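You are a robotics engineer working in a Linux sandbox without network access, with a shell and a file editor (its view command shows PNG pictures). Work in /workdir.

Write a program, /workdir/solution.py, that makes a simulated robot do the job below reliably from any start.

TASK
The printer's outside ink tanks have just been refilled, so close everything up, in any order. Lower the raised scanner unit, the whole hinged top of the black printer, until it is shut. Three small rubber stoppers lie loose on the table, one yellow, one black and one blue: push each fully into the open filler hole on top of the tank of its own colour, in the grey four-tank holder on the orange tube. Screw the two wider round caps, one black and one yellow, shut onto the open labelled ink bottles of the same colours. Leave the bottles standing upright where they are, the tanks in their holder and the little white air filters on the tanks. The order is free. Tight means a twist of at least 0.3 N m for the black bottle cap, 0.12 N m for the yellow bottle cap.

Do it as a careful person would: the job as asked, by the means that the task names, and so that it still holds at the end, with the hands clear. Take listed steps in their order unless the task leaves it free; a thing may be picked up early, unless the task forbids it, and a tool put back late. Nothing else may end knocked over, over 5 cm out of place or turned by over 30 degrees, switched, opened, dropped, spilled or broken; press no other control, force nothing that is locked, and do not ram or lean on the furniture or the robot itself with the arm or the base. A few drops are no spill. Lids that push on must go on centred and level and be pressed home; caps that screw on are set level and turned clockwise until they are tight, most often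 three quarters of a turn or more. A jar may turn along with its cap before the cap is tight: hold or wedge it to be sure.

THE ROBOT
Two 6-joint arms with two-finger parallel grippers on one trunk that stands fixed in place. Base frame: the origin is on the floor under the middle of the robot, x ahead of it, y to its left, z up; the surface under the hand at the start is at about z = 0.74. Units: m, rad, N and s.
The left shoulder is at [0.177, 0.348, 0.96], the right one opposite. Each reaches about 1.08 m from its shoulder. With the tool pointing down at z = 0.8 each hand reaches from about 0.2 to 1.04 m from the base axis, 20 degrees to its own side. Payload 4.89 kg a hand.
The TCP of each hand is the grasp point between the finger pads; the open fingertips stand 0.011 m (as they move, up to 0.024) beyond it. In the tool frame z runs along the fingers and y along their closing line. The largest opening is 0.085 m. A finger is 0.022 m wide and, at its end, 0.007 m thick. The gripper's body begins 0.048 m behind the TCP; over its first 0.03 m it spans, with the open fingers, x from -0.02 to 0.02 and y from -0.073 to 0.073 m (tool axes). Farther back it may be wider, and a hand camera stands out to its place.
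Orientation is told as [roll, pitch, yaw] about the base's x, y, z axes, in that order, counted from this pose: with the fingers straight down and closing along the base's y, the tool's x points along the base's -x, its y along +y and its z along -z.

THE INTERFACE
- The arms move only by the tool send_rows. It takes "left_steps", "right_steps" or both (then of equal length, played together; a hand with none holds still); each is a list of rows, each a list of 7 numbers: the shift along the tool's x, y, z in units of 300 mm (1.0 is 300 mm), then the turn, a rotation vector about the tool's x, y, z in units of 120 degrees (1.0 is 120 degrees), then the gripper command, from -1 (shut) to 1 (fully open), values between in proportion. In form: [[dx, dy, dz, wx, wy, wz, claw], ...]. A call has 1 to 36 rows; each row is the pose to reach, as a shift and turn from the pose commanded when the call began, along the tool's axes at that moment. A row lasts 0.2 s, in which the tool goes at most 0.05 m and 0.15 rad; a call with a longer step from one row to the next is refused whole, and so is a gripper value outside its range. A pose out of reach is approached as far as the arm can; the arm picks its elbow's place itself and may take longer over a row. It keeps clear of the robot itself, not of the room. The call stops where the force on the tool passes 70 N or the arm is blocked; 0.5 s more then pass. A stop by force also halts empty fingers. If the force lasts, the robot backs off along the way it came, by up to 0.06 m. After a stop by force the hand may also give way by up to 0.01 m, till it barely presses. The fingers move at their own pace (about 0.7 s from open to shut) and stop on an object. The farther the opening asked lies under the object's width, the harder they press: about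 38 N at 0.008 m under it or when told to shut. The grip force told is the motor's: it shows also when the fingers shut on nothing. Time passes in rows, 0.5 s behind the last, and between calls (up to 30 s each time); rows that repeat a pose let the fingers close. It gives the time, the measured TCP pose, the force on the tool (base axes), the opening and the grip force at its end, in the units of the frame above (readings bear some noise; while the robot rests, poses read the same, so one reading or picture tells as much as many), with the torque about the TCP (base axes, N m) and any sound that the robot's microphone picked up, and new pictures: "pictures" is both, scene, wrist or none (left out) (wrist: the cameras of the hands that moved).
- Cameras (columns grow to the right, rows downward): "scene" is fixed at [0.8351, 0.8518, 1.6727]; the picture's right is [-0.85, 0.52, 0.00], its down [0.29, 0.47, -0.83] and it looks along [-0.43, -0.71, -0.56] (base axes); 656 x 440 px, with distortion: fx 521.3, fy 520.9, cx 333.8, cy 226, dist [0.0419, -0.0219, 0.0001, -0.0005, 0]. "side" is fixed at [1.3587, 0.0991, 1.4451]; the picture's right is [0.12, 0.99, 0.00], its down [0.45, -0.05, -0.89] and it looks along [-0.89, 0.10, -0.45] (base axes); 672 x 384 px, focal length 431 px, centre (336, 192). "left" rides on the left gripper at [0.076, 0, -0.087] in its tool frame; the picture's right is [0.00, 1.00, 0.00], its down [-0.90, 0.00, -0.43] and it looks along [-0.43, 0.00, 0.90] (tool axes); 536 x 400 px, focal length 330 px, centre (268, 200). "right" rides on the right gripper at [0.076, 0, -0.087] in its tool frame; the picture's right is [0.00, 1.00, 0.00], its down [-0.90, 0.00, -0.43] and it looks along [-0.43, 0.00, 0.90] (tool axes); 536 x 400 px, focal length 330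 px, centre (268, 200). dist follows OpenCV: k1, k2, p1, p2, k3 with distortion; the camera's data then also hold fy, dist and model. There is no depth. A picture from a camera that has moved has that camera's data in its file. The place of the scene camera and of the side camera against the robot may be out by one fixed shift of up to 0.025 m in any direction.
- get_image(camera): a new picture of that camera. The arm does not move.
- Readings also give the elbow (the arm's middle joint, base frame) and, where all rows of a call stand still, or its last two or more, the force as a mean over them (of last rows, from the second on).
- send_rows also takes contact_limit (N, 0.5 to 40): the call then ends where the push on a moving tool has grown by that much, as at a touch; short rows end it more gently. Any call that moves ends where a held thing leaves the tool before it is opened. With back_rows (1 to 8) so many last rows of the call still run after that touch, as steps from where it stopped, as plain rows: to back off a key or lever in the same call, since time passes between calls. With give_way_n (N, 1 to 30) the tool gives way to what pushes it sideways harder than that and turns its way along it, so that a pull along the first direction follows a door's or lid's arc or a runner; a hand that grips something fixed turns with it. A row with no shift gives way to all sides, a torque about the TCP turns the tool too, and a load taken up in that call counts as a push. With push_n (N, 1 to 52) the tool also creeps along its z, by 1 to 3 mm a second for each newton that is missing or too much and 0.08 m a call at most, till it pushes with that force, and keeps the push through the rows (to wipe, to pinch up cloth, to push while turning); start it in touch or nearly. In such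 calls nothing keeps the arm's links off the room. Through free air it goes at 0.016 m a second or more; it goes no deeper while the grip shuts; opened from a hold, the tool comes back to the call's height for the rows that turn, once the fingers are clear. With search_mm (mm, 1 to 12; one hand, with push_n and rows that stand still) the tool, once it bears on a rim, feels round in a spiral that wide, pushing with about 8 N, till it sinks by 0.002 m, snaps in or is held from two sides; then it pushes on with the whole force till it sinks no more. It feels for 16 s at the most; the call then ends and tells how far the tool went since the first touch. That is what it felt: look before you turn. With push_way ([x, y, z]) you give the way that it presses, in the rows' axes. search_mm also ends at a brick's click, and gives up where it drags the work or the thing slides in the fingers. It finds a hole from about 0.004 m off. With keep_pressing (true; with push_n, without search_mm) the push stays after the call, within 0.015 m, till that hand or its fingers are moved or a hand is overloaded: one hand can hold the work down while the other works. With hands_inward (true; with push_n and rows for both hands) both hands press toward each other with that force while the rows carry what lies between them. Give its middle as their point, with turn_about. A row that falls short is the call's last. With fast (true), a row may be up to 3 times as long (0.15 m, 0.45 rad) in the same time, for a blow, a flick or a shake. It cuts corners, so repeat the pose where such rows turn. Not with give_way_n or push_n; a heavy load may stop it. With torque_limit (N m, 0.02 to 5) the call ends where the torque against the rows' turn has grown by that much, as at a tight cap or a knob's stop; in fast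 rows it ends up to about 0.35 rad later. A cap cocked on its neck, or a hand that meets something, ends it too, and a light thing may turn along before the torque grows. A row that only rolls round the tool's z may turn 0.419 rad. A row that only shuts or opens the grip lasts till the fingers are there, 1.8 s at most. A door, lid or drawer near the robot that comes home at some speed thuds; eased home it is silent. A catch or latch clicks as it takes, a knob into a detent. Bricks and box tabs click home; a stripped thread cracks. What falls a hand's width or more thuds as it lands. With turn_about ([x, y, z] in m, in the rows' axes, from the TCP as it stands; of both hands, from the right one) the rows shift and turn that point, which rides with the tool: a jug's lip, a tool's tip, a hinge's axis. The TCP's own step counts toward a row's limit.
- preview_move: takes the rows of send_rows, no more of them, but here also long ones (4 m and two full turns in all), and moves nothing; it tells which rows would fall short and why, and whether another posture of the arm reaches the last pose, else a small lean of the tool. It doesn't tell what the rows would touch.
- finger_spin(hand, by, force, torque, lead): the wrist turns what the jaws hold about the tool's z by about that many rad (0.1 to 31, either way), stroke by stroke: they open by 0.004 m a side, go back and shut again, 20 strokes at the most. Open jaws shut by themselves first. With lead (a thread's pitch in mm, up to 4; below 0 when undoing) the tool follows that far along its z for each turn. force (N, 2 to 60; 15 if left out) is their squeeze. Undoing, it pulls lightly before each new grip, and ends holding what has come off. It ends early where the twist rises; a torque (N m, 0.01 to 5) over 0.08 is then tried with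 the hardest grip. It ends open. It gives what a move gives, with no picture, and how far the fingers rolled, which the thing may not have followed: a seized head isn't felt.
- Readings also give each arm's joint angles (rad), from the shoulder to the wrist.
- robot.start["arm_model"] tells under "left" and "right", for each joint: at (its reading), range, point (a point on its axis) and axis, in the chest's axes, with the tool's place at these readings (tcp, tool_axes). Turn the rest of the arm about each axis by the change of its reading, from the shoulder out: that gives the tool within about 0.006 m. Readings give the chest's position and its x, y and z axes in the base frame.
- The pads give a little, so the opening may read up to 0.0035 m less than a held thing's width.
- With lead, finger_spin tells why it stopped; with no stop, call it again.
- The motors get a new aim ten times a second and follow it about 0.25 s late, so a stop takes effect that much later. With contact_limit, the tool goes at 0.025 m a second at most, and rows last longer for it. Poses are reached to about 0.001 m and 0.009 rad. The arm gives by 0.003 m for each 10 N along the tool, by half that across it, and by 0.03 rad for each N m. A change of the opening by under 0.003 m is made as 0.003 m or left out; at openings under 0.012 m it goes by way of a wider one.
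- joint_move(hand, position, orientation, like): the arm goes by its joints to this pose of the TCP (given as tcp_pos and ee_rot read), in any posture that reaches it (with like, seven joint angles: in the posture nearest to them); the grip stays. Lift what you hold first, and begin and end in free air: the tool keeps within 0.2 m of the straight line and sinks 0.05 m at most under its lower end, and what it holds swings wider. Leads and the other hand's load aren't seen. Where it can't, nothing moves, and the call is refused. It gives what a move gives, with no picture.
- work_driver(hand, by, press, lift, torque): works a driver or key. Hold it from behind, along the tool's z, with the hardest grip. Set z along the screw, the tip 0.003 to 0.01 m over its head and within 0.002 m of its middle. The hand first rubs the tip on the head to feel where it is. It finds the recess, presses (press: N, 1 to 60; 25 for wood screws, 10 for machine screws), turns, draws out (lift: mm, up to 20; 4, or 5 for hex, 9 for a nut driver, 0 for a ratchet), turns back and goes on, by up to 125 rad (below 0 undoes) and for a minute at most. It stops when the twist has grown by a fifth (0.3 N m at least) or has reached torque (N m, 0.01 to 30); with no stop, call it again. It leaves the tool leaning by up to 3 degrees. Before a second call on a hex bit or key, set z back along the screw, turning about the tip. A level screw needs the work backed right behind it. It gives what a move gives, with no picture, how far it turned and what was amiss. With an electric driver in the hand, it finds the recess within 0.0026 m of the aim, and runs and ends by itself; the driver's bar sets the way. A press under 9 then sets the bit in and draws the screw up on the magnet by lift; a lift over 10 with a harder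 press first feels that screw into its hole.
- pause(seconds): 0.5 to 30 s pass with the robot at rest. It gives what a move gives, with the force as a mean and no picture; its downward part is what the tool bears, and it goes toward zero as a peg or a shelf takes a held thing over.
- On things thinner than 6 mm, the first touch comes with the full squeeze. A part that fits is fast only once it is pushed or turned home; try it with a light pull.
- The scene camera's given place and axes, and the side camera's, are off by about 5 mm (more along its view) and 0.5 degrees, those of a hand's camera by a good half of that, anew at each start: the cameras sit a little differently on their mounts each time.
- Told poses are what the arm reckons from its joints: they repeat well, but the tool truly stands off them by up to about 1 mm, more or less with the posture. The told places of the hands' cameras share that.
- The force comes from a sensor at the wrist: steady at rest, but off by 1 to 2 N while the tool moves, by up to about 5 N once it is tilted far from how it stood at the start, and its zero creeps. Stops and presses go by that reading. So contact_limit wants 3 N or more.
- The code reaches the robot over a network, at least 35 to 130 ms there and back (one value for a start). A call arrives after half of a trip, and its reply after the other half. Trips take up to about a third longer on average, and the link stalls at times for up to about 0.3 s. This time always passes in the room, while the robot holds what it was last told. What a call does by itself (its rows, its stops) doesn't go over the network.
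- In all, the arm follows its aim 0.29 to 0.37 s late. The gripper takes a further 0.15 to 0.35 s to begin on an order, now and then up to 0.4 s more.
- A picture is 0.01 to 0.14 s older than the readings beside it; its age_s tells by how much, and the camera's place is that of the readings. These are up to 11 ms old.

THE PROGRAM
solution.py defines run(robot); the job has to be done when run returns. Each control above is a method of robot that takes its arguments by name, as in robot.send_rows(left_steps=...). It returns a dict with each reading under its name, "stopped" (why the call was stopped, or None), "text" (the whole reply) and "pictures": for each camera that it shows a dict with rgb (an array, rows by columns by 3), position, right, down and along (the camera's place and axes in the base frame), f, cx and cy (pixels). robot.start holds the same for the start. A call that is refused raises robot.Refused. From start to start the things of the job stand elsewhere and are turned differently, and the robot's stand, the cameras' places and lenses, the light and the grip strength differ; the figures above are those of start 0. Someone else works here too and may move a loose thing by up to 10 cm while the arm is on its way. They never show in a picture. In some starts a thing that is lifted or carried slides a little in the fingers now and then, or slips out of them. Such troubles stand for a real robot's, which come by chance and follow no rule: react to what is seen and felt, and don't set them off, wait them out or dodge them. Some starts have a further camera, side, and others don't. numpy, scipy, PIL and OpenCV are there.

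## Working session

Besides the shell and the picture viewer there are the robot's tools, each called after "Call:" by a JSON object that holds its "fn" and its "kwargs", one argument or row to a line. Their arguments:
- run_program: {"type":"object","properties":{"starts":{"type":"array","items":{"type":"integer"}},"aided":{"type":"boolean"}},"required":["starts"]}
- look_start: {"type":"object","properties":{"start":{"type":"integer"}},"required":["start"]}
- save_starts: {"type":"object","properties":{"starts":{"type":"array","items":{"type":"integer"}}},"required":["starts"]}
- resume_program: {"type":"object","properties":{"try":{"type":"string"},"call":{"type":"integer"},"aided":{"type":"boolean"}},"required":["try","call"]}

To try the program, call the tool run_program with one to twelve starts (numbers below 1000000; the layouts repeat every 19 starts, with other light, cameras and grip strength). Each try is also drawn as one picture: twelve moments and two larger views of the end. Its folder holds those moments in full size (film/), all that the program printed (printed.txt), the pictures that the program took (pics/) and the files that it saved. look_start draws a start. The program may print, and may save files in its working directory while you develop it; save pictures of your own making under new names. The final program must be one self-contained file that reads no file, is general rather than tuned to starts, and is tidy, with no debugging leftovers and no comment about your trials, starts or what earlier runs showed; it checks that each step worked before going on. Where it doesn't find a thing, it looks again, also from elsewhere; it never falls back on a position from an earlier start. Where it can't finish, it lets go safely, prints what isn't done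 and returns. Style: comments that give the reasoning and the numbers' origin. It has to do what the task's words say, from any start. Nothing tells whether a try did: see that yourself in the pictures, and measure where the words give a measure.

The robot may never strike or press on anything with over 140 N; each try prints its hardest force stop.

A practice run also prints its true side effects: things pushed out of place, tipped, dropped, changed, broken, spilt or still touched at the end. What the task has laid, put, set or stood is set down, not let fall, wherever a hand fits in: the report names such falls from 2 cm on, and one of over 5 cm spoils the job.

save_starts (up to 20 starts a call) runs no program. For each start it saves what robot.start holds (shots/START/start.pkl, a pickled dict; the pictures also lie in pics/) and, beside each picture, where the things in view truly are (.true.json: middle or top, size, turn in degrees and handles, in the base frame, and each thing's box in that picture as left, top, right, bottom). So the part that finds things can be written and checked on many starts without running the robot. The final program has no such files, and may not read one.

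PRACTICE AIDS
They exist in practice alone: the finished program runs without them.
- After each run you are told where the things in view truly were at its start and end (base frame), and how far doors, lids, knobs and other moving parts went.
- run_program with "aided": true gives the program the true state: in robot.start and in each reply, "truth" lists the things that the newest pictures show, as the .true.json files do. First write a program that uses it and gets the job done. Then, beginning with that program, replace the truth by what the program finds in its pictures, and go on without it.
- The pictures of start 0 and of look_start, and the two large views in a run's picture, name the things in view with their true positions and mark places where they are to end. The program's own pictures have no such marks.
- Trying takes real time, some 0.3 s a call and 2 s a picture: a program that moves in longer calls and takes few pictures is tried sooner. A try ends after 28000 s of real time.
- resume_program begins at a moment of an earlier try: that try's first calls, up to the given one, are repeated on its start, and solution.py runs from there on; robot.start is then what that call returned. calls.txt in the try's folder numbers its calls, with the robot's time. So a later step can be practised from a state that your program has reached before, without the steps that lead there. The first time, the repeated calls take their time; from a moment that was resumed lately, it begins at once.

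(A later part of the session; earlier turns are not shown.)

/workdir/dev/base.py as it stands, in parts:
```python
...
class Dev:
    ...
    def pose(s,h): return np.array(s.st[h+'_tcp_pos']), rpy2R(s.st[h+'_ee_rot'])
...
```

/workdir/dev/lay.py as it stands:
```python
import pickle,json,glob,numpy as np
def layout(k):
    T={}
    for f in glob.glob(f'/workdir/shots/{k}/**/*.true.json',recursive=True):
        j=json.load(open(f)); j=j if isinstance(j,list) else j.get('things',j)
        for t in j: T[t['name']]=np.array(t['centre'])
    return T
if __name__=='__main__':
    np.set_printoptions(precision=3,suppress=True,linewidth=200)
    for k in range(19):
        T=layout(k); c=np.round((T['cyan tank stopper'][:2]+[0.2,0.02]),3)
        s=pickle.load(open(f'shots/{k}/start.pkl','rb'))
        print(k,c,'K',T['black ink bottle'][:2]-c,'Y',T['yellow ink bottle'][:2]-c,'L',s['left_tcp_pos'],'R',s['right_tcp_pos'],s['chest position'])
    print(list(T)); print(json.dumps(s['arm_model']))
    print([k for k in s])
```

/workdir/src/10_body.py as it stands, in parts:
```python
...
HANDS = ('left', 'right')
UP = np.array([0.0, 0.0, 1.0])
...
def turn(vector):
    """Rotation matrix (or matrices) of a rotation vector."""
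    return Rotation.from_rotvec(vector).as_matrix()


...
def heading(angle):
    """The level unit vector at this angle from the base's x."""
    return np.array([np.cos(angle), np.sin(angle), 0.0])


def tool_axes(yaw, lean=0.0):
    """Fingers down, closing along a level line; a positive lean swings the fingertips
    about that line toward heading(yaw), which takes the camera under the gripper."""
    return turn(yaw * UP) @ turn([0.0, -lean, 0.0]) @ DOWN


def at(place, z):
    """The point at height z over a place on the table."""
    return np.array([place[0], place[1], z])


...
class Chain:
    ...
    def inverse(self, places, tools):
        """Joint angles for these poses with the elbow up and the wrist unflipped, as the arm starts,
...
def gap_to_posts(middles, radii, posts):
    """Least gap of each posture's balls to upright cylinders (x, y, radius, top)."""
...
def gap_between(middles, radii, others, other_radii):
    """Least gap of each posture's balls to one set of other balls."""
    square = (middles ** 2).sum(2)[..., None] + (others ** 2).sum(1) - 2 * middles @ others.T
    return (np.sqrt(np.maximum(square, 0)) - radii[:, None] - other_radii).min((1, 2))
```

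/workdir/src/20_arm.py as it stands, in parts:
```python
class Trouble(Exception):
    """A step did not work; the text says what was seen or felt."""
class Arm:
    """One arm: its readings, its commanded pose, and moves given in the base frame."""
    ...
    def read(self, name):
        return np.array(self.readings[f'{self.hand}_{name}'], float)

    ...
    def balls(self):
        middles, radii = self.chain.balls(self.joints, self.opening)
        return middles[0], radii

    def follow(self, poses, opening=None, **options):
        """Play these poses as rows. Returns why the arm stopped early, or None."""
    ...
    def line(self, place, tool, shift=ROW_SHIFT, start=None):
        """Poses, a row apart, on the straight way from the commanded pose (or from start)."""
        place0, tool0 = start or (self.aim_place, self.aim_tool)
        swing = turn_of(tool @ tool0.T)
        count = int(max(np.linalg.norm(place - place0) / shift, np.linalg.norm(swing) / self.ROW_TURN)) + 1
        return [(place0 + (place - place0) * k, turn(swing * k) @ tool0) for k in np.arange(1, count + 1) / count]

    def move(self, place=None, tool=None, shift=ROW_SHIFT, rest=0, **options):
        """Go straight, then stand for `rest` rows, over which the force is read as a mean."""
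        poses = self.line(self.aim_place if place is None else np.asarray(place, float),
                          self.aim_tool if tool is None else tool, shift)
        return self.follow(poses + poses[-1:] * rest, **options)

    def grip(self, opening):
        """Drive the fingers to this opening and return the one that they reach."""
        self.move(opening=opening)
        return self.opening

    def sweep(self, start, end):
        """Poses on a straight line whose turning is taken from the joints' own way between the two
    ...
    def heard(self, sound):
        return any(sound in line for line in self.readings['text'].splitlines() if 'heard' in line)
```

View /workdir/runs/011_start0/film.png

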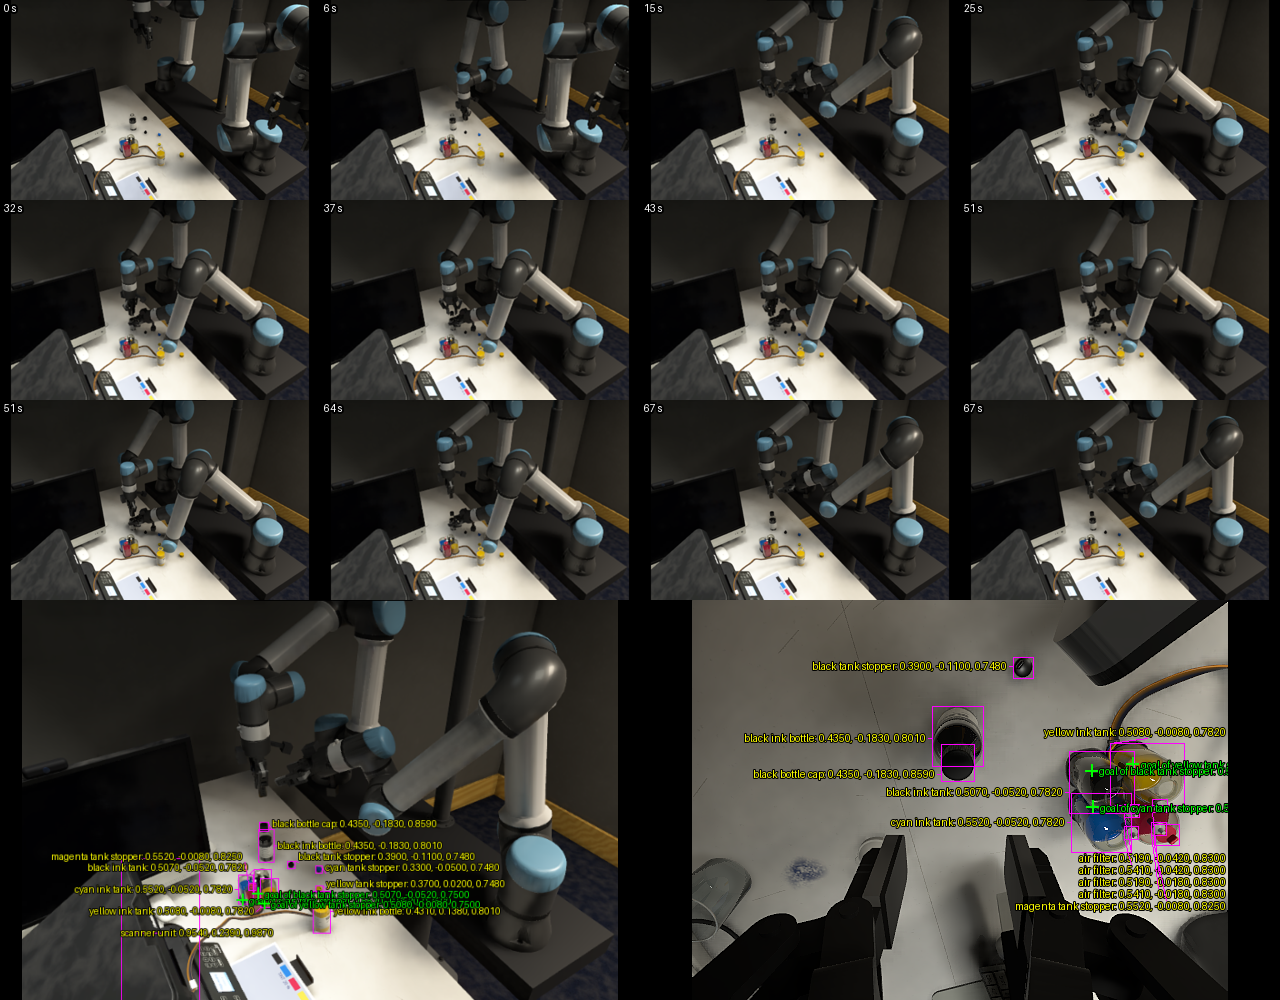

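```bash
cd /workdir && cat runs/011_start0/calls.txt | cut -c1-150 | sed -n 15,40p; cat > dev/a2.py <<'E'

np.set_printoptions(precision=4,suppress=True,linewidth=200)
def run(robot):
    rd=dict(robot.start); L,R=[Arm(robot,h,rd) for h in HANDS]
    L.aim_opening=0; R.aim_opening=0
    def s(tag): print(tag,'yaw %.3f z %.4f Tz %.3f | L %.3f %.3f'%(R.read('ee_rot')[2],R.place[2],R.torque[2],L.read('ee_rot')[2],L.torque[2]),R.force,(rd['stopped'] or '')[:20],[l for l in rd['text'].split('\n') if 'heard' in l] or '')
    s('0')
    R.move(tool=turn(-0.75*UP)@R.aim_tool,rest=3); s('a')
    for i in range(45):
        R.move(tool=turn(-0.03*UP)@R.aim_tool,rest=3); s(i)
        if R.torque[2]>1.5: break
    R.grip(0.04); s('open')
E
cat src/10_body.py src/20_arm.py dev/a2.py > solution.py
```

```text
15 26.9 s send_rows
16 27.9 s send_rows
17 31.6 s send_rows
18 33.2 s send_rows
19 36.9 s send_rows
20 38.1 s send_rows
21 41.8 s send_rows
22 43.5 s send_rows
23 47.1 s send_rows
24 48.4 s send_rows
25 50.9 s send_rows
26 50.9 s get_image
27 52.4 s send_rows
28 53.4 s send_rows
29 54.9 s send_rows
30 55.8 s send_rows
31 57.3 s send_rows
32 58.3 s send_rows
33 59.8 s send_rows
34 61.0 s send_rows
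35 62.3 s send_rows
36 64.0 s send_rows
37 65.0 s send_rows
38 66.9 s send_rows
39 66.9 s get_image
```

Call:
{"fn": "resume_program", "kwargs": {
  "try": "011_start0",
  "call": 24,
  "aided": true
}}

```text
start 0: the program ran to its end; ended at 120 s after 47 calls; force stops 0; side effects: black bottle is still touched; picture: runs/012_start0/film.png
truly, at the start (base frame, m): scanner unit middle [0.954, 0.239, 0.987], turned to 31.3 degrees (shut 0.0, open 50.0); cyan tank stopper middle [0.33, -0.05, 0.748], turned -90.0 degrees; cyan ink tank middle [0.552, -0.052, 0.782], turned -90.0 degrees; yellow tank stopper middle [0.37, 0.02, 0.748], turned -90.0 degrees; yellow ink tank middle [0.508, -0.008, 0.782], turned -90.0 degrees; black tank stopper middle [0.39, -0.11, 0.748], turned -90.0 degrees; black ink tank middle [0.507, -0.052, 0.782], turned -90.0 degrees; black ink bottle middle [0.435, -0.183, 0.801], turned -84.0 degrees; yellow ink bottle middle [0.431, 0.138, 0.801], turned -127.0 degrees; spray bottle trigger middle [0.555, 0.587, 0.965], turned to -0.0 degrees (shut 0.0, open 20.0)
truly, at the end (base frame, m): scanner unit middle [0.954, 0.239, 0.987], turned to 31.3 degrees (shut 0.0, open 50.0); cyan tank stopper middle [0.33, -0.05, 0.748], turned -90.0 degrees; cyan ink tank middle [0.552, -0.052, 0.782], turned -90.0 degrees; yellow tank stopper middle [0.37, 0.02, 0.748], turned -90.0 degrees; yellow ink tank middle [0.508, -0.008, 0.782], turned -90.0 degrees; black tank stopper middle [0.39, -0.11, 0.748], turned -90.0 degrees; black ink tank middle [0.507, -0.052, 0.782], turned -90.0 degrees; black ink bottle middle [0.436, -0.183, 0.802], turned -84.0 degrees; yellow ink bottle middle [0.431, 0.138, 0.801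], turned -127.0 degrees; black bottle cap middle [0.436, -0.183, 0.859], turned 17.0 degrees; ink tank holder middle [0.53, -0.03, 0.746], turned -90.0 degrees; funnel middle [0.575, -0.315, 0.769], turned -70.0 degrees; magenta ink tank middle [0.552, -0.008, 0.782], turned -90.0 degrees; magenta tank stopper middle [0.552, -0.008, 0.825], turned -90.0 degrees; ink tube middle [0.572, 0.106, 0.82]; mouse button middle [0.759, -0.136, 0.752], slid to -0.0 (shut 0.0, open 0.001)
truly, parts that move: scanner unit turns from 0 (shut) to 50 (open) degrees: 31.3 at the start, 31.3 to 31.3 on the way, 31.3 at the end; spray bottle trigger turns from 0 (shut) to 20 (open) degrees: -0 at the start, -0 to -0 on the way, -0 at the end; mouse button slides from 0 (shut) to 1 (open) mm: -0 at the start, -0 to -0 on the way, -0 at the end
  1.6 -0.1]  
10 yaw -0.078 z 0.8708 Tz 0.210 | L -0.883 -0.670 [ 1.2 -0.8 -0.3]  
11 yaw -0.108 z 0.8708 Tz 0.260 | L -0.885 -0.720 [ 1.  -0.2 -0.4]  
12 yaw -0.136 z 0.8707 Tz 0.280 | L -0.888 -0.740 [ 2.4  1.8 -1. ]  
13 yaw -0.162 z 0.8707 Tz 0.320 | L -0.888 -0.780 [ 1.1  0.9 -0.9]  
14 yaw -0.195 z 0.8707 Tz 0.370 | L -0.888 -0.780 [ 1.   0.7 -1.4]  
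15 yaw -0.222 z 0.8707 Tz 0.390 | L -0.888 -0.880 [ 0.1 -0.1 -1.1]  
16 yaw -0.253 z 0.8707 Tz 0.420 | L -0.892 -0.910 [ 1.4  0.5 -0.7]  
17 yaw -0.283 z 0.8707 Tz 0.430 | L -0.892 -0.930 [ 0.1  0.5 -1.5]  
18 yaw -0.311 z 0.8707 Tz 0.450 | L -0.890 -0.950 [ 0.7  0.4 -0.9]  
19 yaw -0.342 z 0.8707 Tz 0.450 | L -0.894 -0.900 [ 0.7  1.5 -1.1]  
20 yaw -0.375 z 0.8709 Tz 0.440 | L -0.892 -0.890 [-0.1  1.8 -0.8]  
21 yaw -0.400 z 0.8710 Tz 0.500 | L -0.895 -0.900 [-0.2  3.5 -1. ]  
22 yaw -0.428 z 0.8711 Tz 0.510 | L -0.894 -0.920 [-0.5  1.1 -0.7]  
23 yaw -0.459 z 0.8711 Tz 0.530 | L -0.895 -0.980 [-0.4  3.3 -0.8]  
24 yaw -0.489 z 0.8711 Tz 0.500 | L -0.895 -0.990 [ 0.4  1.7 -1. ]  
25 yaw -0.517 z 0.8711 Tz 0.540 | L -0.895 -0.990 [ 0.8  0.5 -1.2]  
26 yaw -0.546 z 0.8711 Tz 0.560 | L -0.895 -1.010 [ 0.5  1.6 -1.3]  
27 yaw -0.578 z 0.8711 Tz 0.560 | L -0.895 -1.020 [-0.1  1.1 -0.6]  
28 yaw -0.607 z 0.8712 Tz 0.540 | L -0.897 -1.010 [-1.   2.9 -0.6]  
29 yaw -0.637 z 0.8711 Tz 0.560 | L -0.895 -1.010 [-0.6  1.7 -1.3]  
30 yaw -0.668 z 0.8712 Tz 0.550 | L -0.901 -1.060 [ 1.2  2.3 -0.7]  
31 yaw -0.696 z 0.8711 Tz 0.580 | L -0.899 -1.050 [ 1.2  1.5 -1. ]  
32 yaw -0.728 z 0.8712 Tz 0.590 | L -0.901 -1.050 [ 0.9  2.1 -0.7]  
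33 yaw -0.758 z 0.8711 Tz 0.560 | L -0.899 -1.070 [ 0.7  2.3 -0.8]  
34 yaw -0.789 z 0.8711 Tz 0.550 | L -0.897 -1.010 [ 0.7  3.5 -1.1]  
35 yaw -0.817 z 0.8711 Tz 0.550 | L -0.897 -1.010 [ 1.3  2.1 -1.1]  
36 yaw -0.852 z 0.8712 Tz 0.500 | L -0.894 -0.960 [ 0.6  3.2 -1. ]  
37 yaw -0.880 z 0.8712 Tz 0.540 | L -0.899 -0.990 [ 0.7  3.4 -1.2]  
38 yaw -0.908 z 0.8712 Tz 0.520 | L -0.899 -0.970 [ 0.8  2.6 -1.2]  
39 yaw -0.943 z 0.8712 Tz 0.460 | L -0.900 -0.910 [ 1.7  3.  -0.4]  
40 yaw -0.972 z 0.8712 Tz 0.450 | L -0.897 -0.920 [ 1.4  2.6 -0.9]  
41 yaw -1.007 z 0.8713 Tz 0.430 | L -0.900 -0.900 [ 2.2  3.2 -0.2]  
42 yaw -1.032 z 0.8713 Tz 0.460 | L -0.897 -0.940 [ 1.6  3.1 -1.2]  
43 yaw -1.061 z 0.8714 Tz 0.470 | L -0.900 -0.940 [ 2.2  3.9 -0.6]  
44 yaw -1.089 z 0.8714 Tz 0.500 | L -0.895 -0.960 [ 1.8  2.3 -1.5]  
open yaw -1.106 z 0.8714 Tz 0.010 | L -0.876 -0.480 [ 0.1  0.3 -0.6]
```

```bash
cd /workdir && cat runs/012_start0/printed.txt
```

```text
0 yaw 0.993 z 0.8715 Tz 0.010 | L -0.878 -0.450 [ 1.5 -0.3  0.1]  
a yaw 0.246 z 0.8710 Tz 0.010 | L -0.876 -0.440 [-0.1  0.1 -0.8]  
0 yaw 0.214 z 0.8710 Tz 0.030 | L -0.876 -0.480 [ 1.5 -0.5 -0.3]  
1 yaw 0.190 z 0.8710 Tz 0.030 | L -0.880 -0.450 [ 1.   0.4 -0.5]  
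2 yaw 0.154 z 0.8709 Tz 0.030 | L -0.878 -0.460 [ 0.3  0.4 -0.3]  
3 yaw 0.128 z 0.8709 Tz 0.020 | L -0.877 -0.450 [ 0.4  0.5 -1. ]  
4 yaw 0.099 z 0.8709 Tz 0.020 | L -0.878 -0.470 [ 1.6 -1.1 -1. ]  
5 yaw 0.066 z 0.8709 Tz 0.030 | L -0.876 -0.490 [ 2.1  0.3 -1.2]  
6 yaw 0.038 z 0.8709 Tz 0.070 | L -0.876 -0.510 [ 0.4  0.5 -0.2]  
7 yaw 0.005 z 0.8708 Tz 0.120 | L -0.881 -0.580 [ 2.6  0.4 -0.8]  
8 yaw -0.023 z 0.8708 Tz 0.150 | L -0.882 -0.590 [ 0.8  0.8 -0.9]  
9 yaw -0.052 z 0.8708 Tz 0.200 | L -0.886 -0.640 [ 1.4  1.6 -0.1]  
10 yaw -0.078 z 0.8708 Tz 0.210 | L -0.883 -0.670 [ 1.2 -0.8 -0.3]  
11 yaw -0.108 z 0.8708 Tz 0.260 | L -0.885 -0.720 [ 1.  -0.2 -0.4]  
12 yaw -0.136 z 0.8707 Tz 0.280 | L -0.888 -0.740 [ 2.4  1.8 -1. ]  
13 yaw -0.162 z 0.8707 Tz 0.320 | L -0.888 -0.780 [ 1.1  0.9 -0.9]  
14 yaw -0.195 z 0.8707 Tz 0.370 | L -0.888 -0.780 [ 1.   0.7 -1.4]  
15 yaw -0.222 z 0.8707 Tz 0.390 | L -0.888 -0.880 [ 0.1 -0.1 -1.1]  
16 yaw -0.253 z 0.8707 Tz 0.420 | L -0.892 -0.910 [ 1.4  0.5 -0.7]  
17 yaw -0.283 z 0.8707 Tz 0.430 | L -0.892 -0.930 [ 0.1  0.5 -1.5]  
18 yaw -0.311 z 0.8707 Tz 0.450 | L -0.890 -0.950 [ 0.7  0.4 -0.9]  
19 yaw -0.342 z 0.8707 Tz 0.450 | L -0.894 -0.900 [ 0.7  1.5 -1.1]  
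20 yaw -0.375 z 0.8709 Tz 0.440 | L -0.892 -0.890 [-0.1  1.8 -0.8]  
21 yaw -0.400 z 0.8710 Tz 0.500 | L -0.895 -0.900 [-0.2  3.5 -1. ]  
22 yaw -0.428 z 0.8711 Tz 0.510 | L -0.894 -0.920 [-0.5  1.1 -0.7]  
23 yaw -0.459 z 0.8711 Tz 0.530 | L -0.895 -0.980 [-0.4  3.3 -0.8]  
24 yaw -0.489 z 0.8711 Tz 0.500 | L -0.895 -0.990 [ 0.4  1.7 -1. ]  
25 yaw -0.517 z 0.8711 Tz 0.540 | L -0.895 -0.990 [ 0.8  0.5 -1.2]  
26 yaw -0.546 z 0.8711 Tz 0.560 | L -0.895 -1.010 [ 0.5  1.6 -1.3]  
27 yaw -0.578 z 0.8711 Tz 0.560 | L -0.895 -1.020 [-0.1  1.1 -0.6]  
28 yaw -0.607 z 0.8712 Tz 0.540 | L -0.897 -1.010 [-1.   2.9 -0.6]  
29 yaw -0.637 z 0.8711 Tz 0.560 | L -0.895 -1.010 [-0.6  1.7 -1.3]  
30 yaw -0.668 z 0.8712 Tz 0.550 | L -0.901 -1.060 [ 1.2  2.3 -0.7]  
31 yaw -0.696 z 0.8711 Tz 0.580 | L -0.899 -1.050 [ 1.2  1.5 -1. ]  
32 yaw -0.728 z 0.8712 Tz 0.590 | L -0.901 -1.050 [ 0.9  2.1 -0.7]  
33 yaw -0.758 z 0.8711 Tz 0.560 | L -0.899 -1.070 [ 0.7  2.3 -0.8]  
34 yaw -0.789 z 0.8711 Tz 0.550 | L -0.897 -1.010 [ 0.7  3.5 -1.1]  
35 yaw -0.817 z 0.8711 Tz 0.550 | L -0.897 -1.010 [ 1.3  2.1 -1.1]  
36 yaw -0.852 z 0.8712 Tz 0.500 | L -0.894 -0.960 [ 0.6  3.2 -1. ]  
37 yaw -0.880 z 0.8712 Tz 0.540 | L -0.899 -0.990 [ 0.7  3.4 -1.2]  
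38 yaw -0.908 z 0.8712 Tz 0.520 | L -0.899 -0.970 [ 0.8  2.6 -1.2]  
39 yaw -0.943 z 0.8712 Tz 0.460 | L -0.900 -0.910 [ 1.7  3.  -0.4]  
40 yaw -0.972 z 0.8712 Tz 0.450 | L -0.897 -0.920 [ 1.4  2.6 -0.9]  
41 yaw -1.007 z 0.8713 Tz 0.430 | L -0.900 -0.900 [ 2.2  3.2 -0.2]  
42 yaw -1.032 z 0.8713 Tz 0.460 | L -0.897 -0.940 [ 1.6  3.1 -1.2]  
43 yaw -1.061 z 0.8714 Tz 0.470 | L -0.900 -0.940 [ 2.2  3.9 -0.6]  
44 yaw -1.089 z 0.8714 Tz 0.500 | L -0.895 -0.960 [ 1.8  2.3 -1.5]  
open yaw -1.106 z 0.8714 Tz 0.010 | L -0.876 -0.480 [ 0.1  0.3 -0.6]  
```

```bash
cd /workdir && cat > dev/crop.py <<'E'
import pickle,numpy as np,cv2,sys
RUNS=[1,4,6,8,9,12,13,16,17,18]
def load(k,t): return pickle.load(open(f'/workdir/runs/010_start{k}/x_{t}.pkl','rb'))
def meta(k): return pickle.load(open(f'/workdir/runs/010_start{k}/meta.pkl','rb'))
def proj(p,X):
    d=np.array(X)-p['position']; z=d@np.array(p['along'])
    return np.stack([p['cx']+p['f']*(d@np.array(p['right']))/z,p['cy']+p['f']*(d@np.array(p['down']))/z],-1)
def crop(p,X,h,size):
    u=proj(p,X); s=size/(2*h)
    return cv2.warpAffine(p['rgb'][:,:,::-1].copy(),np.array([[s,0,size/2-s*u[0]],[0,s,size/2-s*u[1]]]),(size,size),flags=cv2.INTER_CUBIC)
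if __name__=='__main__':
    rows=[]
    for t,o in (('sc0',(-0.2,-0.02)),('sk0',(-0.14,-0.08)),('sy0',(-0.16,0.05)),('cy0',(-0.22,0.18)),('ck0',(-0.2,-0.2))):
        rows.append(np.hstack([crop(load(k,t)['pic'],[*(meta(k)['c']+o),0.748],30,180) for k in RUNS]))
    for t,n in (('by2','yellow'),('bk2','black')):
        rows.append(np.hstack([crop(load(k,t)['pic'],[*(meta(k)['T'][n+' ink bottle'][:2]),0.83],75,180) for k in RUNS]))
    cv2.imwrite('v/a.png',np.vstack(rows))
E
python dev/crop.py
```

```text
(no output)
```

View /workdir/v/a.png

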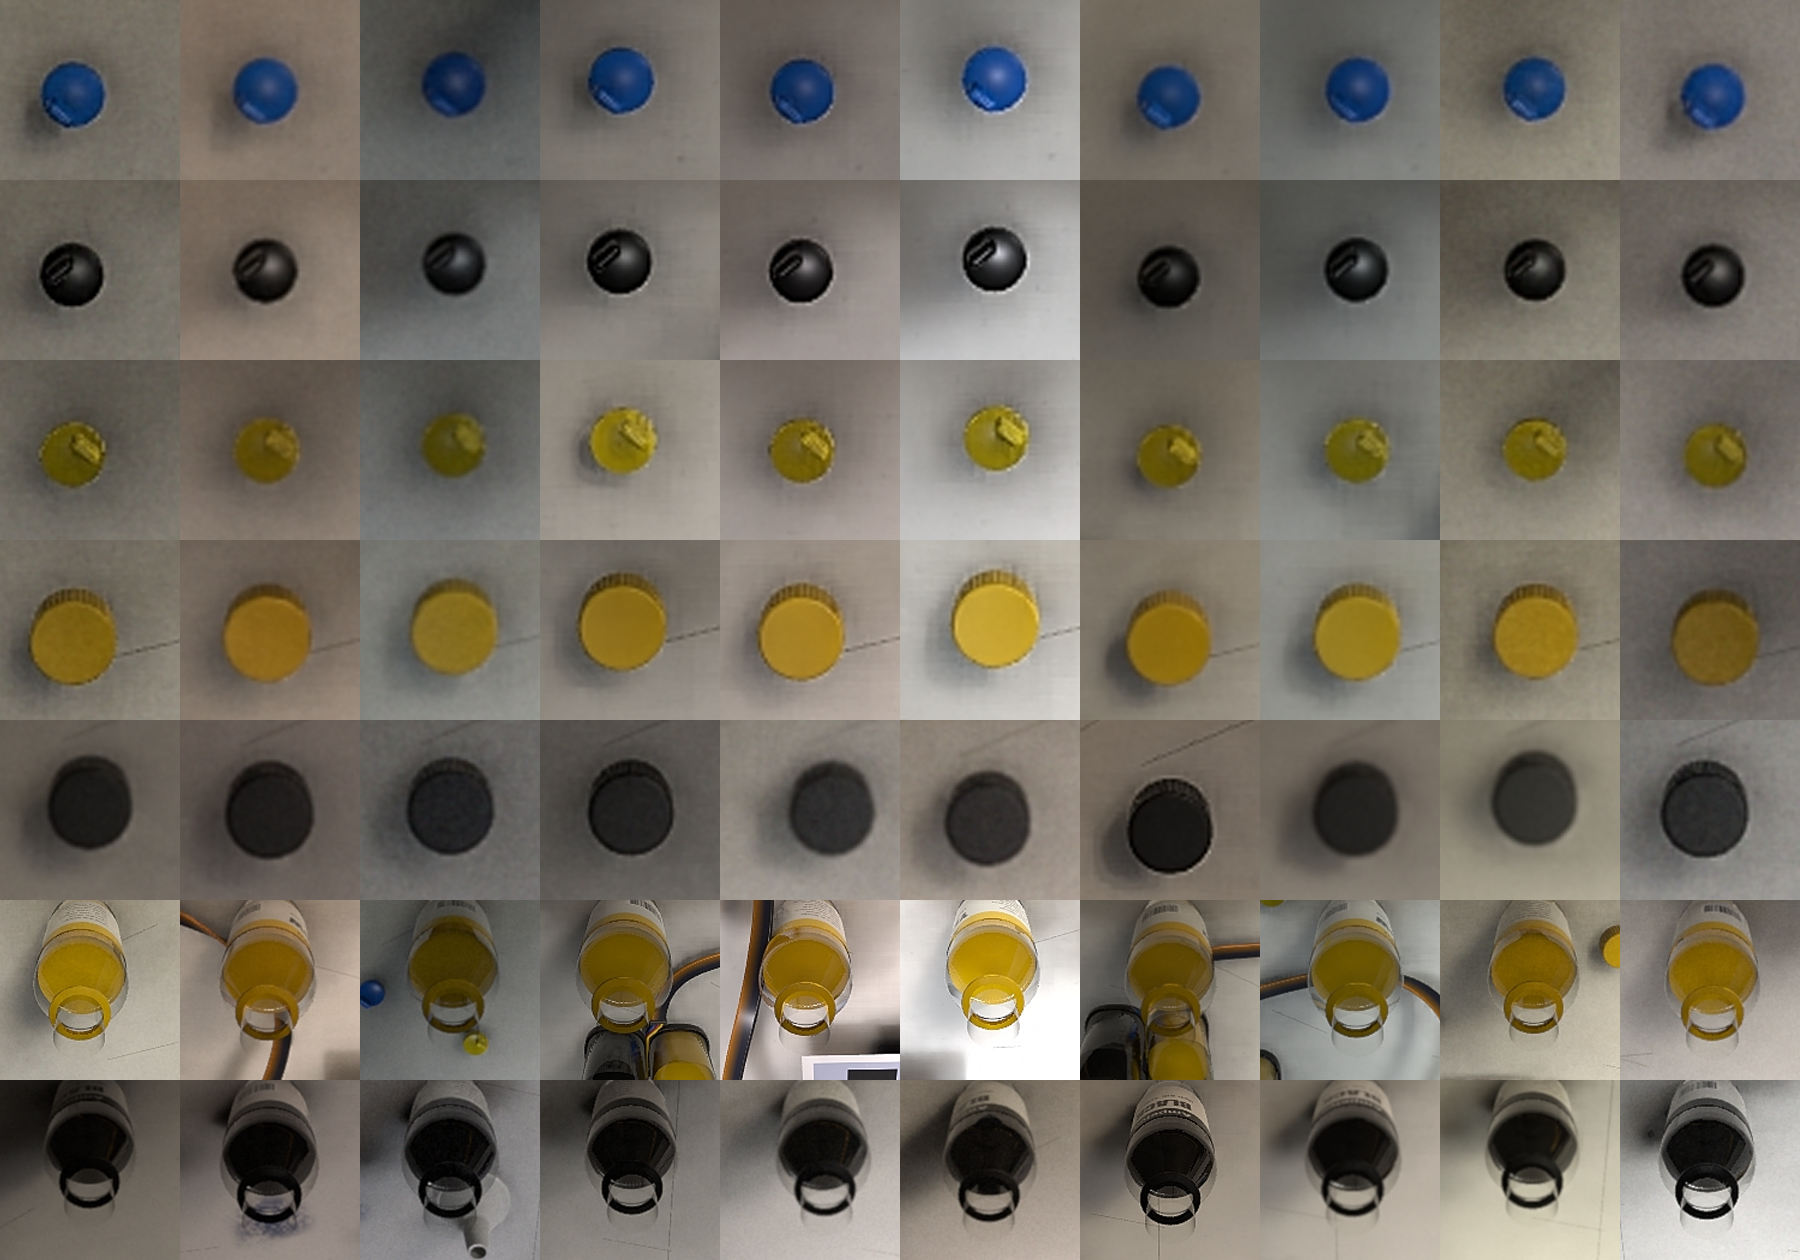

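```bash
cd /workdir && cat > src/30_desk.py <<'E'


class Desk:
    """What has been found on the desk, and moves that keep clear of it."""

    def __init__(self, arms):
        self.arms = arms
        self.top = 0.74       # the table's height, until a touch has told it better
        self.places = {}      # name -> (x, y)
        self.back = np.inf    # beyond this x stand the tall things that are no part of the job

    def other(self, arm):
        return self.arms[1 - self.arms.index(arm)]

    def posts(self, without=()):
        """The things as upright cylinders (x, y, radius, top)."""
        shapes = {'bottle': [(0.022, 0.095), (0.014, 0.128)], 'tank': [(0.027, 0.099)],
                  'cap': [(0.013, 0.017)], 'stopper': [(0.010, 0.017)]}
        return [(*place, radius, self.top + height) for name, place in self.places.items() if name not in without
                for radius, height in shapes[name.split()[1]]]

    def gaps(self, arm, poses, opening, without=(), floor=True, other=None):
        """For each pose the least gap of arm and gripper to anything, or -1 if it is out of reach.
        `other` stands in for the other arm's present balls."""
        q, room = arm.chain.inverse([pose[0] for pose in poses], [pose[1] for pose in poses])
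        middles, radii = arm.chain.balls(q, opening)
        x, z = middles[..., 0], middles[..., 2]
        gaps = [gap_to_posts(middles, radii, self.posts(without)),
                gap_between(middles, radii, *(other or self.other(arm).balls())),
                (np.maximum(self.back - x, z - self.top - 0.5) - radii).min(1),
                (np.maximum(x - 0.17, z - 0.80) - radii).min(1)]   # the robot's own plate
        if floor:
            gaps.append((z - radii).min(1) - self.top)
        return np.where(room > 0.03, np.min(gaps, 0), -1.0)

    def travel(self, arm, place, tool, opening=None, without=()):
        """Go to a pose, directly or over the lowest height that clears everything."""
        start, end = (arm.aim_place, arm.aim_tool), (np.asarray(place, float), tool)
        width = max(arm.opening, opening or 0)
        ends = self.gaps(arm, [start, end], width, without)
        if ends[1] < 0:
            raise Trouble(f'the {arm.hand} hand cannot get to {np.round(place, 3)}')
        wanted = min(0.02, ends[1] - 0.001, max(ends[0], 0.0) - 0.001)
        best = (-np.inf, None)
        for height in (None, 0.17, 0.24, 0.32, 0.42, 0.52):
            if height is None:
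                poses = arm.sweep(start, end)
            else:
                rise, drop = [(at(p, max(p[2], self.top + height)), t) for p, t in (start, end)]
                poses = arm.line(*rise) + arm.sweep(rise, drop) + arm.line(*end, start=drop)
            halves = [((a[0] + b[0]) / 2, b[1]) for a, b in zip(poses, poses[1:])]
            gap = self.gaps(arm, poses + halves, width, without).min()
            if gap > best[0]:
                best = (gap, poses)
            if gap >= wanted:
                break
        if best[0] < min(wanted, 0.004):
            raise Trouble(f'the {arm.hand} hand has no free way to {np.round(place, 3)}')
        stopped = arm.follow(best[1], opening)
        if stopped or np.linalg.norm(arm.place - end[0]) > 0.006:
            raise Trouble(f'the {arm.hand} hand did not get to {np.round(place, 3)}: {stopped}')

    def park(self, arm):
        """Take an arm high up to its own side, clear of all the work."""
        base = arm.chain.points[0]
        self.travel(arm, [base[0] + 0.27, base[1] * 1.25, self.top + 0.45], tool_axes(0))

    def choose_grasp(self, arm, name, height, opening):
        """The yaw and lean for picking a thing up: upright and with the camera toward the robot
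        unless a neighbour is in the way."""
        options = [(yaw, lean) for yaw in np.radians(np.arange(-120, 121, 15)) for lean in (0, -0.2, 0.2, -0.35, 0.35)]
        tools = [tool_axes(*option) for option in options]
        place = at(self.places[name], self.top + height)
        gaps = np.min([self.gaps(arm, [(place + rise * UP, tool) for tool in tools], opening, [name], floor=False)
                       for rise in (0, 0.03, 0.06, 0.10, 0.14)], 0)
        yaws, leans = np.array(options).T
        best = np.argmax(np.minimum(gaps, 0.012) - 0.0005 * np.abs(yaws) - 0.006 * (leans != 0) - 0.005 * np.abs(leans))
        if gaps[best] < 0.002:
            raise Trouble(f'there is no room for the fingers at the {name}')
        return options[best]

    def choose_hold(self, holder, name):
        """How one hand holds a bottle from the side while the other turns its cap from above:
        (score, the holder's tool axes, its TCP, the middle yaw of the other hand's strokes)."""
        screwer, place = self.other(holder), self.places[name]
        over = at(place, self.top + CAP_GRIP + CAP_RISE)
        options = [(yaw, lean) for yaw in np.radians(np.arange(-110, 111, 10)) for lean in (1.02, 1.10)]
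        tools = [tool_axes(*option) for option in options]
        # The TCP stays 6 mm short of the bottle's axis, which leaves the palm more room at the shoulder.
        poses = [(at(place, self.top + BOTTLE_GRIP) - 0.006 * tool[:, 2], tool) for tool in tools]
        away = (np.zeros((1, 3)), np.zeros(1))
        way = np.min([self.gaps(holder, [(p - back * heading(yaw) + rise * UP, t) for (p, t), (yaw, _) in zip(poses, options)],
                                BOTTLE_OPEN, [name], other=away)
                      for back, rise in ((0.025, 0.006), (0.05, 0.012), (0.05, 0.06), (0.05, 0.12))], 0)
        # The desk is known to be bare only on the robot's side of the bottle, so the arm is to stay there.
        q = holder.chain.inverse([p for p, _ in poses], tools)[0]
        middles, radii = holder.chain.balls(q, 0)
        beyond = np.where((radii > 0.04) & (middles[..., 2] < self.top + 0.35), middles[..., 0] + radii, 0).max(1) - place[0]
        best = (-np.inf,)
        for middle in np.radians([0, -30, 30, -60, 60]):
            strokes = [(over, tool_axes(middle + k * STROKE / 2)) for k in np.linspace(-1, 1, 7)]
            own = self.gaps(screwer, strokes, CAP_OPEN, [name], other=away).min()
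            middles, radii = screwer.chain.balls(screwer.chain.inverse(over, [t for _, t in strokes])[0], CAP_OPEN)
            swept = (middles.reshape(-1, 3), np.tile(radii, len(strokes)))
            gaps = np.minimum(np.minimum(way, own), self.gaps(holder, poses, 0.05, [name], other=swept))
            scores = gaps + 0.05 * np.minimum(way, 0.04) - 0.08 * np.maximum(beyond + 0.02, 0) - 0.001 * abs(middle)
            i = np.argmax(scores)
            if scores[i] > best[0]:
                best = (scores[i], gaps[i], tools[i], poses[i][0], middle)
        return best
E
cat > src/15_sizes.py <<'E'


CAP_GRIP = 0.0265
CAP_RISE = 0.110
CAP_OPEN = 0.036
BOTTLE_GRIP = 0.062
BOTTLE_OPEN = 0.07
STROKE = 1.7
E
cat > dev/p2.py <<'E'
import sys,pickle,time,types; sys.path.insert(0,'/workdir/dev')
for f in ('10_body','15_sizes','20_arm','30_desk'): exec(open(f'/workdir/src/{f}.py').read())
from lay import layout
np.set_printoptions(precision=3,suppress=True,linewidth=200)
for k in range(19):
    T=layout(k); c=T['cyan tank stopper'][:2]+[0.2,0.02]
    s=pickle.load(open(f'shots/{k}/start.pkl','rb')); robot=types.SimpleNamespace(start=s)
    arms=[Arm(robot,h,dict(s)) for h in HANDS]; D=Desk(arms); D.back=c[0]+0.08
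    for n in ('black','yellow','cyan'):
        D.places[n+' stopper']=T[n+' tank stopper'][:2]; D.places[n+' tank']=T[n+' ink tank'][:2]
    D.places['magenta tank']=c+0.0225; D.places['black cap']=c+[-0.2,-0.2]; D.places['yellow cap']=c+[-0.22,0.18]
    for n in ('black','yellow'): D.places[n+' bottle']=T[n+' ink bottle'][:2]
    out=[]
    for n in ('black stopper','yellow stopper','cyan stopper','yellow cap','black cap'):
        try: out.append(np.degrees(D.choose_grasp(arms[n=='black cap'],n,0.027,0.03 if 'st' in n else 0.036)).round().astype(int).tolist())
        except Trouble as e: out.append(str(e))
    print(k,out,end=' ')
    for n in ('black','yellow','cyan'): del D.places[n+' stopper']
    for col in ('black','yellow'):
        del D.places[col+' cap']
        for a in arms:
            t=time.time(); b=D.choose_hold(a,col+' bottle'); z=b[2][:,2]
            print('|',col[0],a.hand[0],'%.0f %.0f az%.0f l%.2f m%.0f'%(b[0]*1e3,b[1]*1e3,np.degrees(np.arctan2(z[1],z[0])),np.arccos(-z[2]),np.degrees(b[4])),end=' ')
    print('%.1f'%(time.time()-t))
E
python dev/p2.py
```

```text
0 [[-15, 0], [0, 0], [0, 0], [0, 0], [0, 0]] | b l 12 11 az10 l1.10 m0 | b r 12 11 az-30 l1.10 m0 | y l 12 11 az30 l1.10 m0 | y r 12 11 az-20 l1.10 m0 0.2
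1 [[0, 0], [0, 0], [0, 0], [0, 0], [0, 0]] | b l 4 11 az-70 l1.10 m0 | b r -999 -1000 az50 l1.02 m0 | y l 10 11 az-70 l1.10 m0 | y r 8 8 az20 l1.02 m30 0.2
2 [[0, 0], [45, 20], [0, 0], [0, 0], [0, 0]] | b l 12 11 az0 l1.10 m0 | b r -999 -1000 az40 l1.02 m0 | y l 12 11 az30 l1.10 m0 | y r 12 11 az-20 l1.10 m0 0.1
3 [[0, 0], [0, 0], [0, 0], [0, 0], [0, 0]] | b l 9 8 az-10 l1.02 m0 | b r 12 11 az60 l1.10 m0 | y l 9 11 az-70 l1.10 m60 | y r 5 11 az70 l1.10 m0 0.2
4 [[0, 0], [0, 0], [0, 0], [0, 0], [0, 0]] | b l 12 11 az10 l1.10 m0 | b r -999 -1000 az-50 l1.02 m0 | y l 12 11 az30 l1.10 m0 | y r 12 11 az-20 l1.10 m0 0.2
5 [[0, 0], [0, 0], [0, 0], [30, 0], [0, 0]] | b l 12 11 az0 l1.10 m0 | b r 10 11 az70 l1.10 m0 | y l 10 11 az-70 l1.10 m0 | y r 6 11 az70 l1.10 m0 0.2
6 [[0, 0], [-30, 0], [-90, 0], [0, 0], [0, 0]] | b l 12 11 az-10 l1.10 m0 | b r -999 -1000 az30 l1.02 m0 | y l 7 11 az-90 l1.10 m0 | y r 7 11 az90 l1.10 m0 0.1
7 [[0, 0], [0, 0], [0, 0], [0, 0], [0, 0]] | b l 12 11 az10 l1.10 m0 | b r 12 11 az60 l1.10 m0 | y l 12 11 az-50 l1.10 m0 | y r 12 11 az-10 l1.10 m0 0.2
8 [[30, 0], [-15, 0], [-30, 0], [0, 0], [0, 0]] | b l 12 11 az10 l1.10 m0 | b r 11 11 az-30 l1.10 m-60 | y l 12 11 az20 l1.10 m0 | y r 12 11 az-20 l1.10 m0 0.1
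9 [[0, 0], [0, 0], [0, 0], [0, 0], [0, 0]] | b l 12 11 az0 l1.10 m0 | b r 12 11 az50 l1.10 m0 | y l 12 11 az-30 l1.10 m0 | y r 12 11 az30 l1.10 m0 0.2
10 [[0, 0], [0, 0], [0, 0], [0, 0], [0, 0]] | b l 12 11 az20 l1.10 m0 | b r 12 11 az60 l1.10 m0 | y l 9 11 az-80 l1.10 m0 | y r 5 11 az80 l1.10 m0 0.2
11 [[0, 0], [0, 0], [0, 0], [0, 0], [0, 0]] | b l 12 11 az10 l1.10 m0 | b r 12 11 az-40 l1.10 m0 | y l 12 11 az-60 l1.10 m0 | y r 11 11 az0 l1.10 m0 0.2
12 [[0, 0], [0, 0], [0, 0], [0, 0], [0, 0]] | b l 8 8 az-20 l1.02 m-30 | b r 12 11 az50 l1.10 m0 | y l -999 -1000 az-30 l1.02 m0 | y r 12 11 az-20 l1.10 m0 0.2
13 [[0, 0], [0, 11], [0, 0], [0, 0], [0, 0]] | b l 12 11 az20 l1.10 m0 | b r 12 11 az60 l1.10 m0 | y l 12 11 az-60 l1.10 m0 | y r 12 11 az60 l1.10 m0 0.1
14 [[0, 0], [0, 0], [0, 0], [0, 0], [0, 0]] | b l 9 11 az-50 l1.10 m0 | b r -999 -1000 az40 l1.02 m0 | y l 12 11 az40 l1.10 m0 | y r 12 11 az-10 l1.10 m0 0.2
15 [[0, 0], [0, 0], [0, 0], [0, 0], [0, 0]] | b l 12 11 az10 l1.10 m0 | b r 12 11 az60 l1.10 m0 | y l 12 11 az-50 l1.10 m0 | y r 12 11 az50 l1.10 m0 0.2
16 [[0, 0], [60, 20], [0, 0], [0, 0], [0, 0]] | b l 12 11 az10 l1.10 m0 | b r 12 11 az-50 l1.10 m0 | y l 12 11 az-50 l1.10 m0 | y r 12 11 az50 l1.10 m0 0.1
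17 [[0, 0], [0, 0], [0, 0], [-90, 20], [0, 0]] | b l 12 11 az10 l1.10 m0 | b r 10 11 az70 l1.10 m0 | y l 5 11 az-100 l1.10 m0 | y r 1 9 az90 l1.10 m0 0.2
18 [[0, 0], [0, 0], [0, 0], [0, 0], [0, 0]] | b l 8 8 az10 l1.10 m0 | b r 9 11 az80 l1.10 m0 | y l 7 11 az-90 l1.10 m0 | y r -2 6 az80 l1.02 m0 0.2
```

```bash
cd /workdir && cat > dev/a3.py <<'E'

import pickle
np.set_printoptions(precision=4,suppress=True,linewidth=200)
TN={'cyan stopper':'cyan tank stopper','yellow stopper':'yellow tank stopper','black stopper':'black tank stopper','black cap':'black bottle cap','yellow cap':'yellow bottle cap',
 'black bottle':'black ink bottle','yellow bottle':'yellow ink bottle','cyan tank':'cyan ink tank','yellow tank':'yellow ink tank','black tank':'black ink tank','magenta tank':'magenta ink tank'}
def run(robot):
    rd=dict(robot.start); arms=[Arm(robot,h,rd) for h in HANDS]; L,R=arms; D=Desk(arms)
    T={t['name']:t for t in robot.start['truth']}
    c=np.round((np.array(T['black ink tank']['centre'][:2])+0.0225-[0.03,0.02])/0.05)*0.05+[0.03,0.02]
    D.back=c[0]+0.08
    for n,o in {'cyan stopper':(-0.2,-0.02),'yellow stopper':(-0.16,0.05),'black stopper':(-0.14,-0.08),'black cap':(-0.2,-0.2),'yellow cap':(-0.22,0.18),
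       'black tank':(-.0225,-.0222),'yellow tank':(-.0222,.0222),'cyan tank':(.0222,-.0222),'magenta tank':(.0222,.0222)}.items(): D.places[n]=c+o
    for n in ('black bottle','yellow bottle'): D.places[n]=np.array(T[TN[n]]['centre'][:2])
    def pic(a,tag,name=None):
        o=robot.get_image(camera=a.hand)
        for t in o['truth']: T[t['name']]=t
        pickle.dump(dict(pic=o['pictures'][a.hand],st={k:v for k,v in rd.items() if k!='pictures'},truth=o['truth']),open(f'x_{tag}.pkl','wb'))
        for n in D.places:
            if any(t['name']==TN[n] for t in o['truth']) and n!=name:
                p=np.array(T[TN[n]]['centre'][:2])
                if np.linalg.norm(p-D.places[n])>0.004: print('MOVED',n,p-D.places[n],'at',tag,rd['clock'])
                if np.linalg.norm(p-D.places[n])>0.0012: D.places[n]=p
        if name:
            t=T[TN[name]]; seen=any(t['name']==TN[name] for t in o['truth'])
            e=a.tool.T@(np.array(t['centre'])-a.place)
            print('  ',tag,'t',rd['clock'],'in hand mm',(e*1000).round(1),'tilt',t.get('tilt'),'op',a.opening,'' if seen else 'UNSEEN')
            return e
    def pick(a,name,h,op,shut):
        k=name[0]+name.split()[1][0]
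        for i in range(4):
            yaw,lean=D.choose_grasp(a,name,h,op); t=tool_axes(yaw,lean); p=D.places[name].copy()
            D.travel(a,at(p,0.90),t,op); pic(a,f'{k}_a{i}')
            if np.linalg.norm(p-D.places[name])>0.003: continue
            a.move(at(p,0.81)); pic(a,f'{k}_b{i}')
            if np.linalg.norm(p-D.places[name])<0.003: break
            a.move(at(p,0.9))
        a.move(at(p,0.74+h+0.011*np.sin(abs(lean))),shift=0.02); a.grip(shut); pic(a,k+'_g',name)
        if a.opening<0.0145: raise Trouble('missed '+name)
        del D.places[name]
        a.move(at(p,0.90)); pic(a,k+'_l',name)
        return lean,k
    def stopper(col):
        name=col+' stopper'; lean,k=pick(L,name,0.0275,0.03,0.012)
        yaw=0.785 if col=='black' else -0.785; t=tool_axes(yaw,lean); g=D.places[col+' tank']
        D.travel(L,at(g,0.89),t); e=pic(L,k+'_o',name)
        if L.opening<0.0145: raise Trouble('dropped '+name)
        g=D.places[col+' tank']
        p=g-(t@e)[:2]; L.move(at(p,0.862)); pic(L,k+'_p',name)
        r=L.move(at(p,0.838),contact_limit=14); print('   in',L.place,L.force,bool(r))
        L.grip(0.028); L.move(at(p,0.88)); pic(L,k+'_r',name)
        D.travel(L,at(g,0.875),tool_axes(-yaw),0.0); r=L.move(at(g,0.85),contact_limit=22); print('   press',L.place,L.force,L.heard('snap'))
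        L.move(at(g,0.89),opening=0.04); pic(L,k+'_s',name); print('   RESULT',name,T[TN[name]]['foot_top_z'])
    def cap(col):
        name=col+' cap'; bn=col+' bottle'
        S,(score,gap,H,hp,mid)=max([(D.other(h),D.choose_hold(h,bn)) for h in arms],key=lambda v:v[1][0]+0.004*((v[0] is L)==(D.places[bn][1]>-0.1)))
        Hd=D.other(S); D.park(Hd)
        lean,k=pick(S,name,CAP_GRIP,CAP_OPEN,0); t=tool_axes(mid+STROKE/2,lean)
        D.travel(S,at(D.places[bn],0.905),t); e=pic(S,k+'_o',name)
        if S.opening<0.0145: raise Trouble('dropped '+name)
        b=D.places[bn]; p=b-(t@e)[:2]
        S.move(at(p,0.884),rest=2); S.move(rest=2,push_n=6); print('   on',S.place,S.force)
        S.move(tool=turn(-STROKE*UP)@S.aim_tool,push_n=6); print('   turned',S.place,S.force,S.torque); b=S.place[:2]
        S.grip(CAP_OPEN); S.aim_place,S.aim_tool=S.place,S.tool; S.move(at(b,0.92)); pic(S,k+'_r',name); print('   RESULT set',T[TN[name]]['foot_top_z'],T[TN[name]]['yaw'],T[TN[bn]]['yaw'])
        S.move(at(b,1.02))
        score,gap,H,hp,mid=D.choose_hold(Hd,bn); back=hp-0.05*H[:,2]*[1,1,0]/np.hypot(*H[:2,2])+0.012*UP
        print('   hold',Hd.hand,score,gap)
        D.travel(Hd,back,H,BOTTLE_OPEN); pic(Hd,k+'_h'); Hd.move(hp,shift=0.02); Hd.grip(0.05); Hd.grip(0); print('   held',Hd.opening,Hd.force)
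        S.move(at(b,0.92),tool_axes(mid+STROKE/2)); pic(S,k+'_t')
        S.move(at(b,0.8765),shift=0.02)
        for i in range(6):
            S.grip(0); S.move(rest=3); z=S.torque[2]
            poses=[(S.aim_place,turn(-a*UP)@S.aim_tool) for a in np.linspace(0,STROKE,29)[1:]]
            r=S.follow(poses,torque_limit=0.06); print('   run',S.read('ee_rot')[2],S.force,S.torque[2]-z,bool(r))
            if r: break
            S.grip(CAP_OPEN); S.move(tool=tool_axes(mid+STROKE/2))
        log=[]
        for i in range(25):
            S.move(tool=turn(-0.04*UP)@S.aim_tool,rest=3); log.append(round(S.torque[2]-z,2))
            if log[-1]>(0.45 if col=='black' else 0.2): break
        print('   tight',*log)
        S.grip(CAP_OPEN); S.move(at(b,0.92)); pic(S,k+'_e',name); S.move(at(b,1.02)); Hd.grip(BOTTLE_OPEN); Hd.move(back); D.park(Hd); D.park(S)
        print('   RESULT',name,T[TN[name]]['foot_top_z'],T[TN[name]]['yaw'],T[TN[bn]]['yaw'])
    D.park(R)
    for f,col in ((stopper,'cyan'),(stopper,'black'),(stopper,'yellow'),(cap,'yellow'),(cap,'black')):
        try: f(col)
        except Trouble as e:
            print('TROUBLE',e)
            for a in arms: a.move(at(a.aim_place,max(1.0,a.aim_place[2])),opening=0.04)
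    print(' '*1500)
E
cat src/10_body.py src/15_sizes.py src/20_arm.py src/30_desk.py dev/a3.py > solution.py
```

```text
(no output)
```

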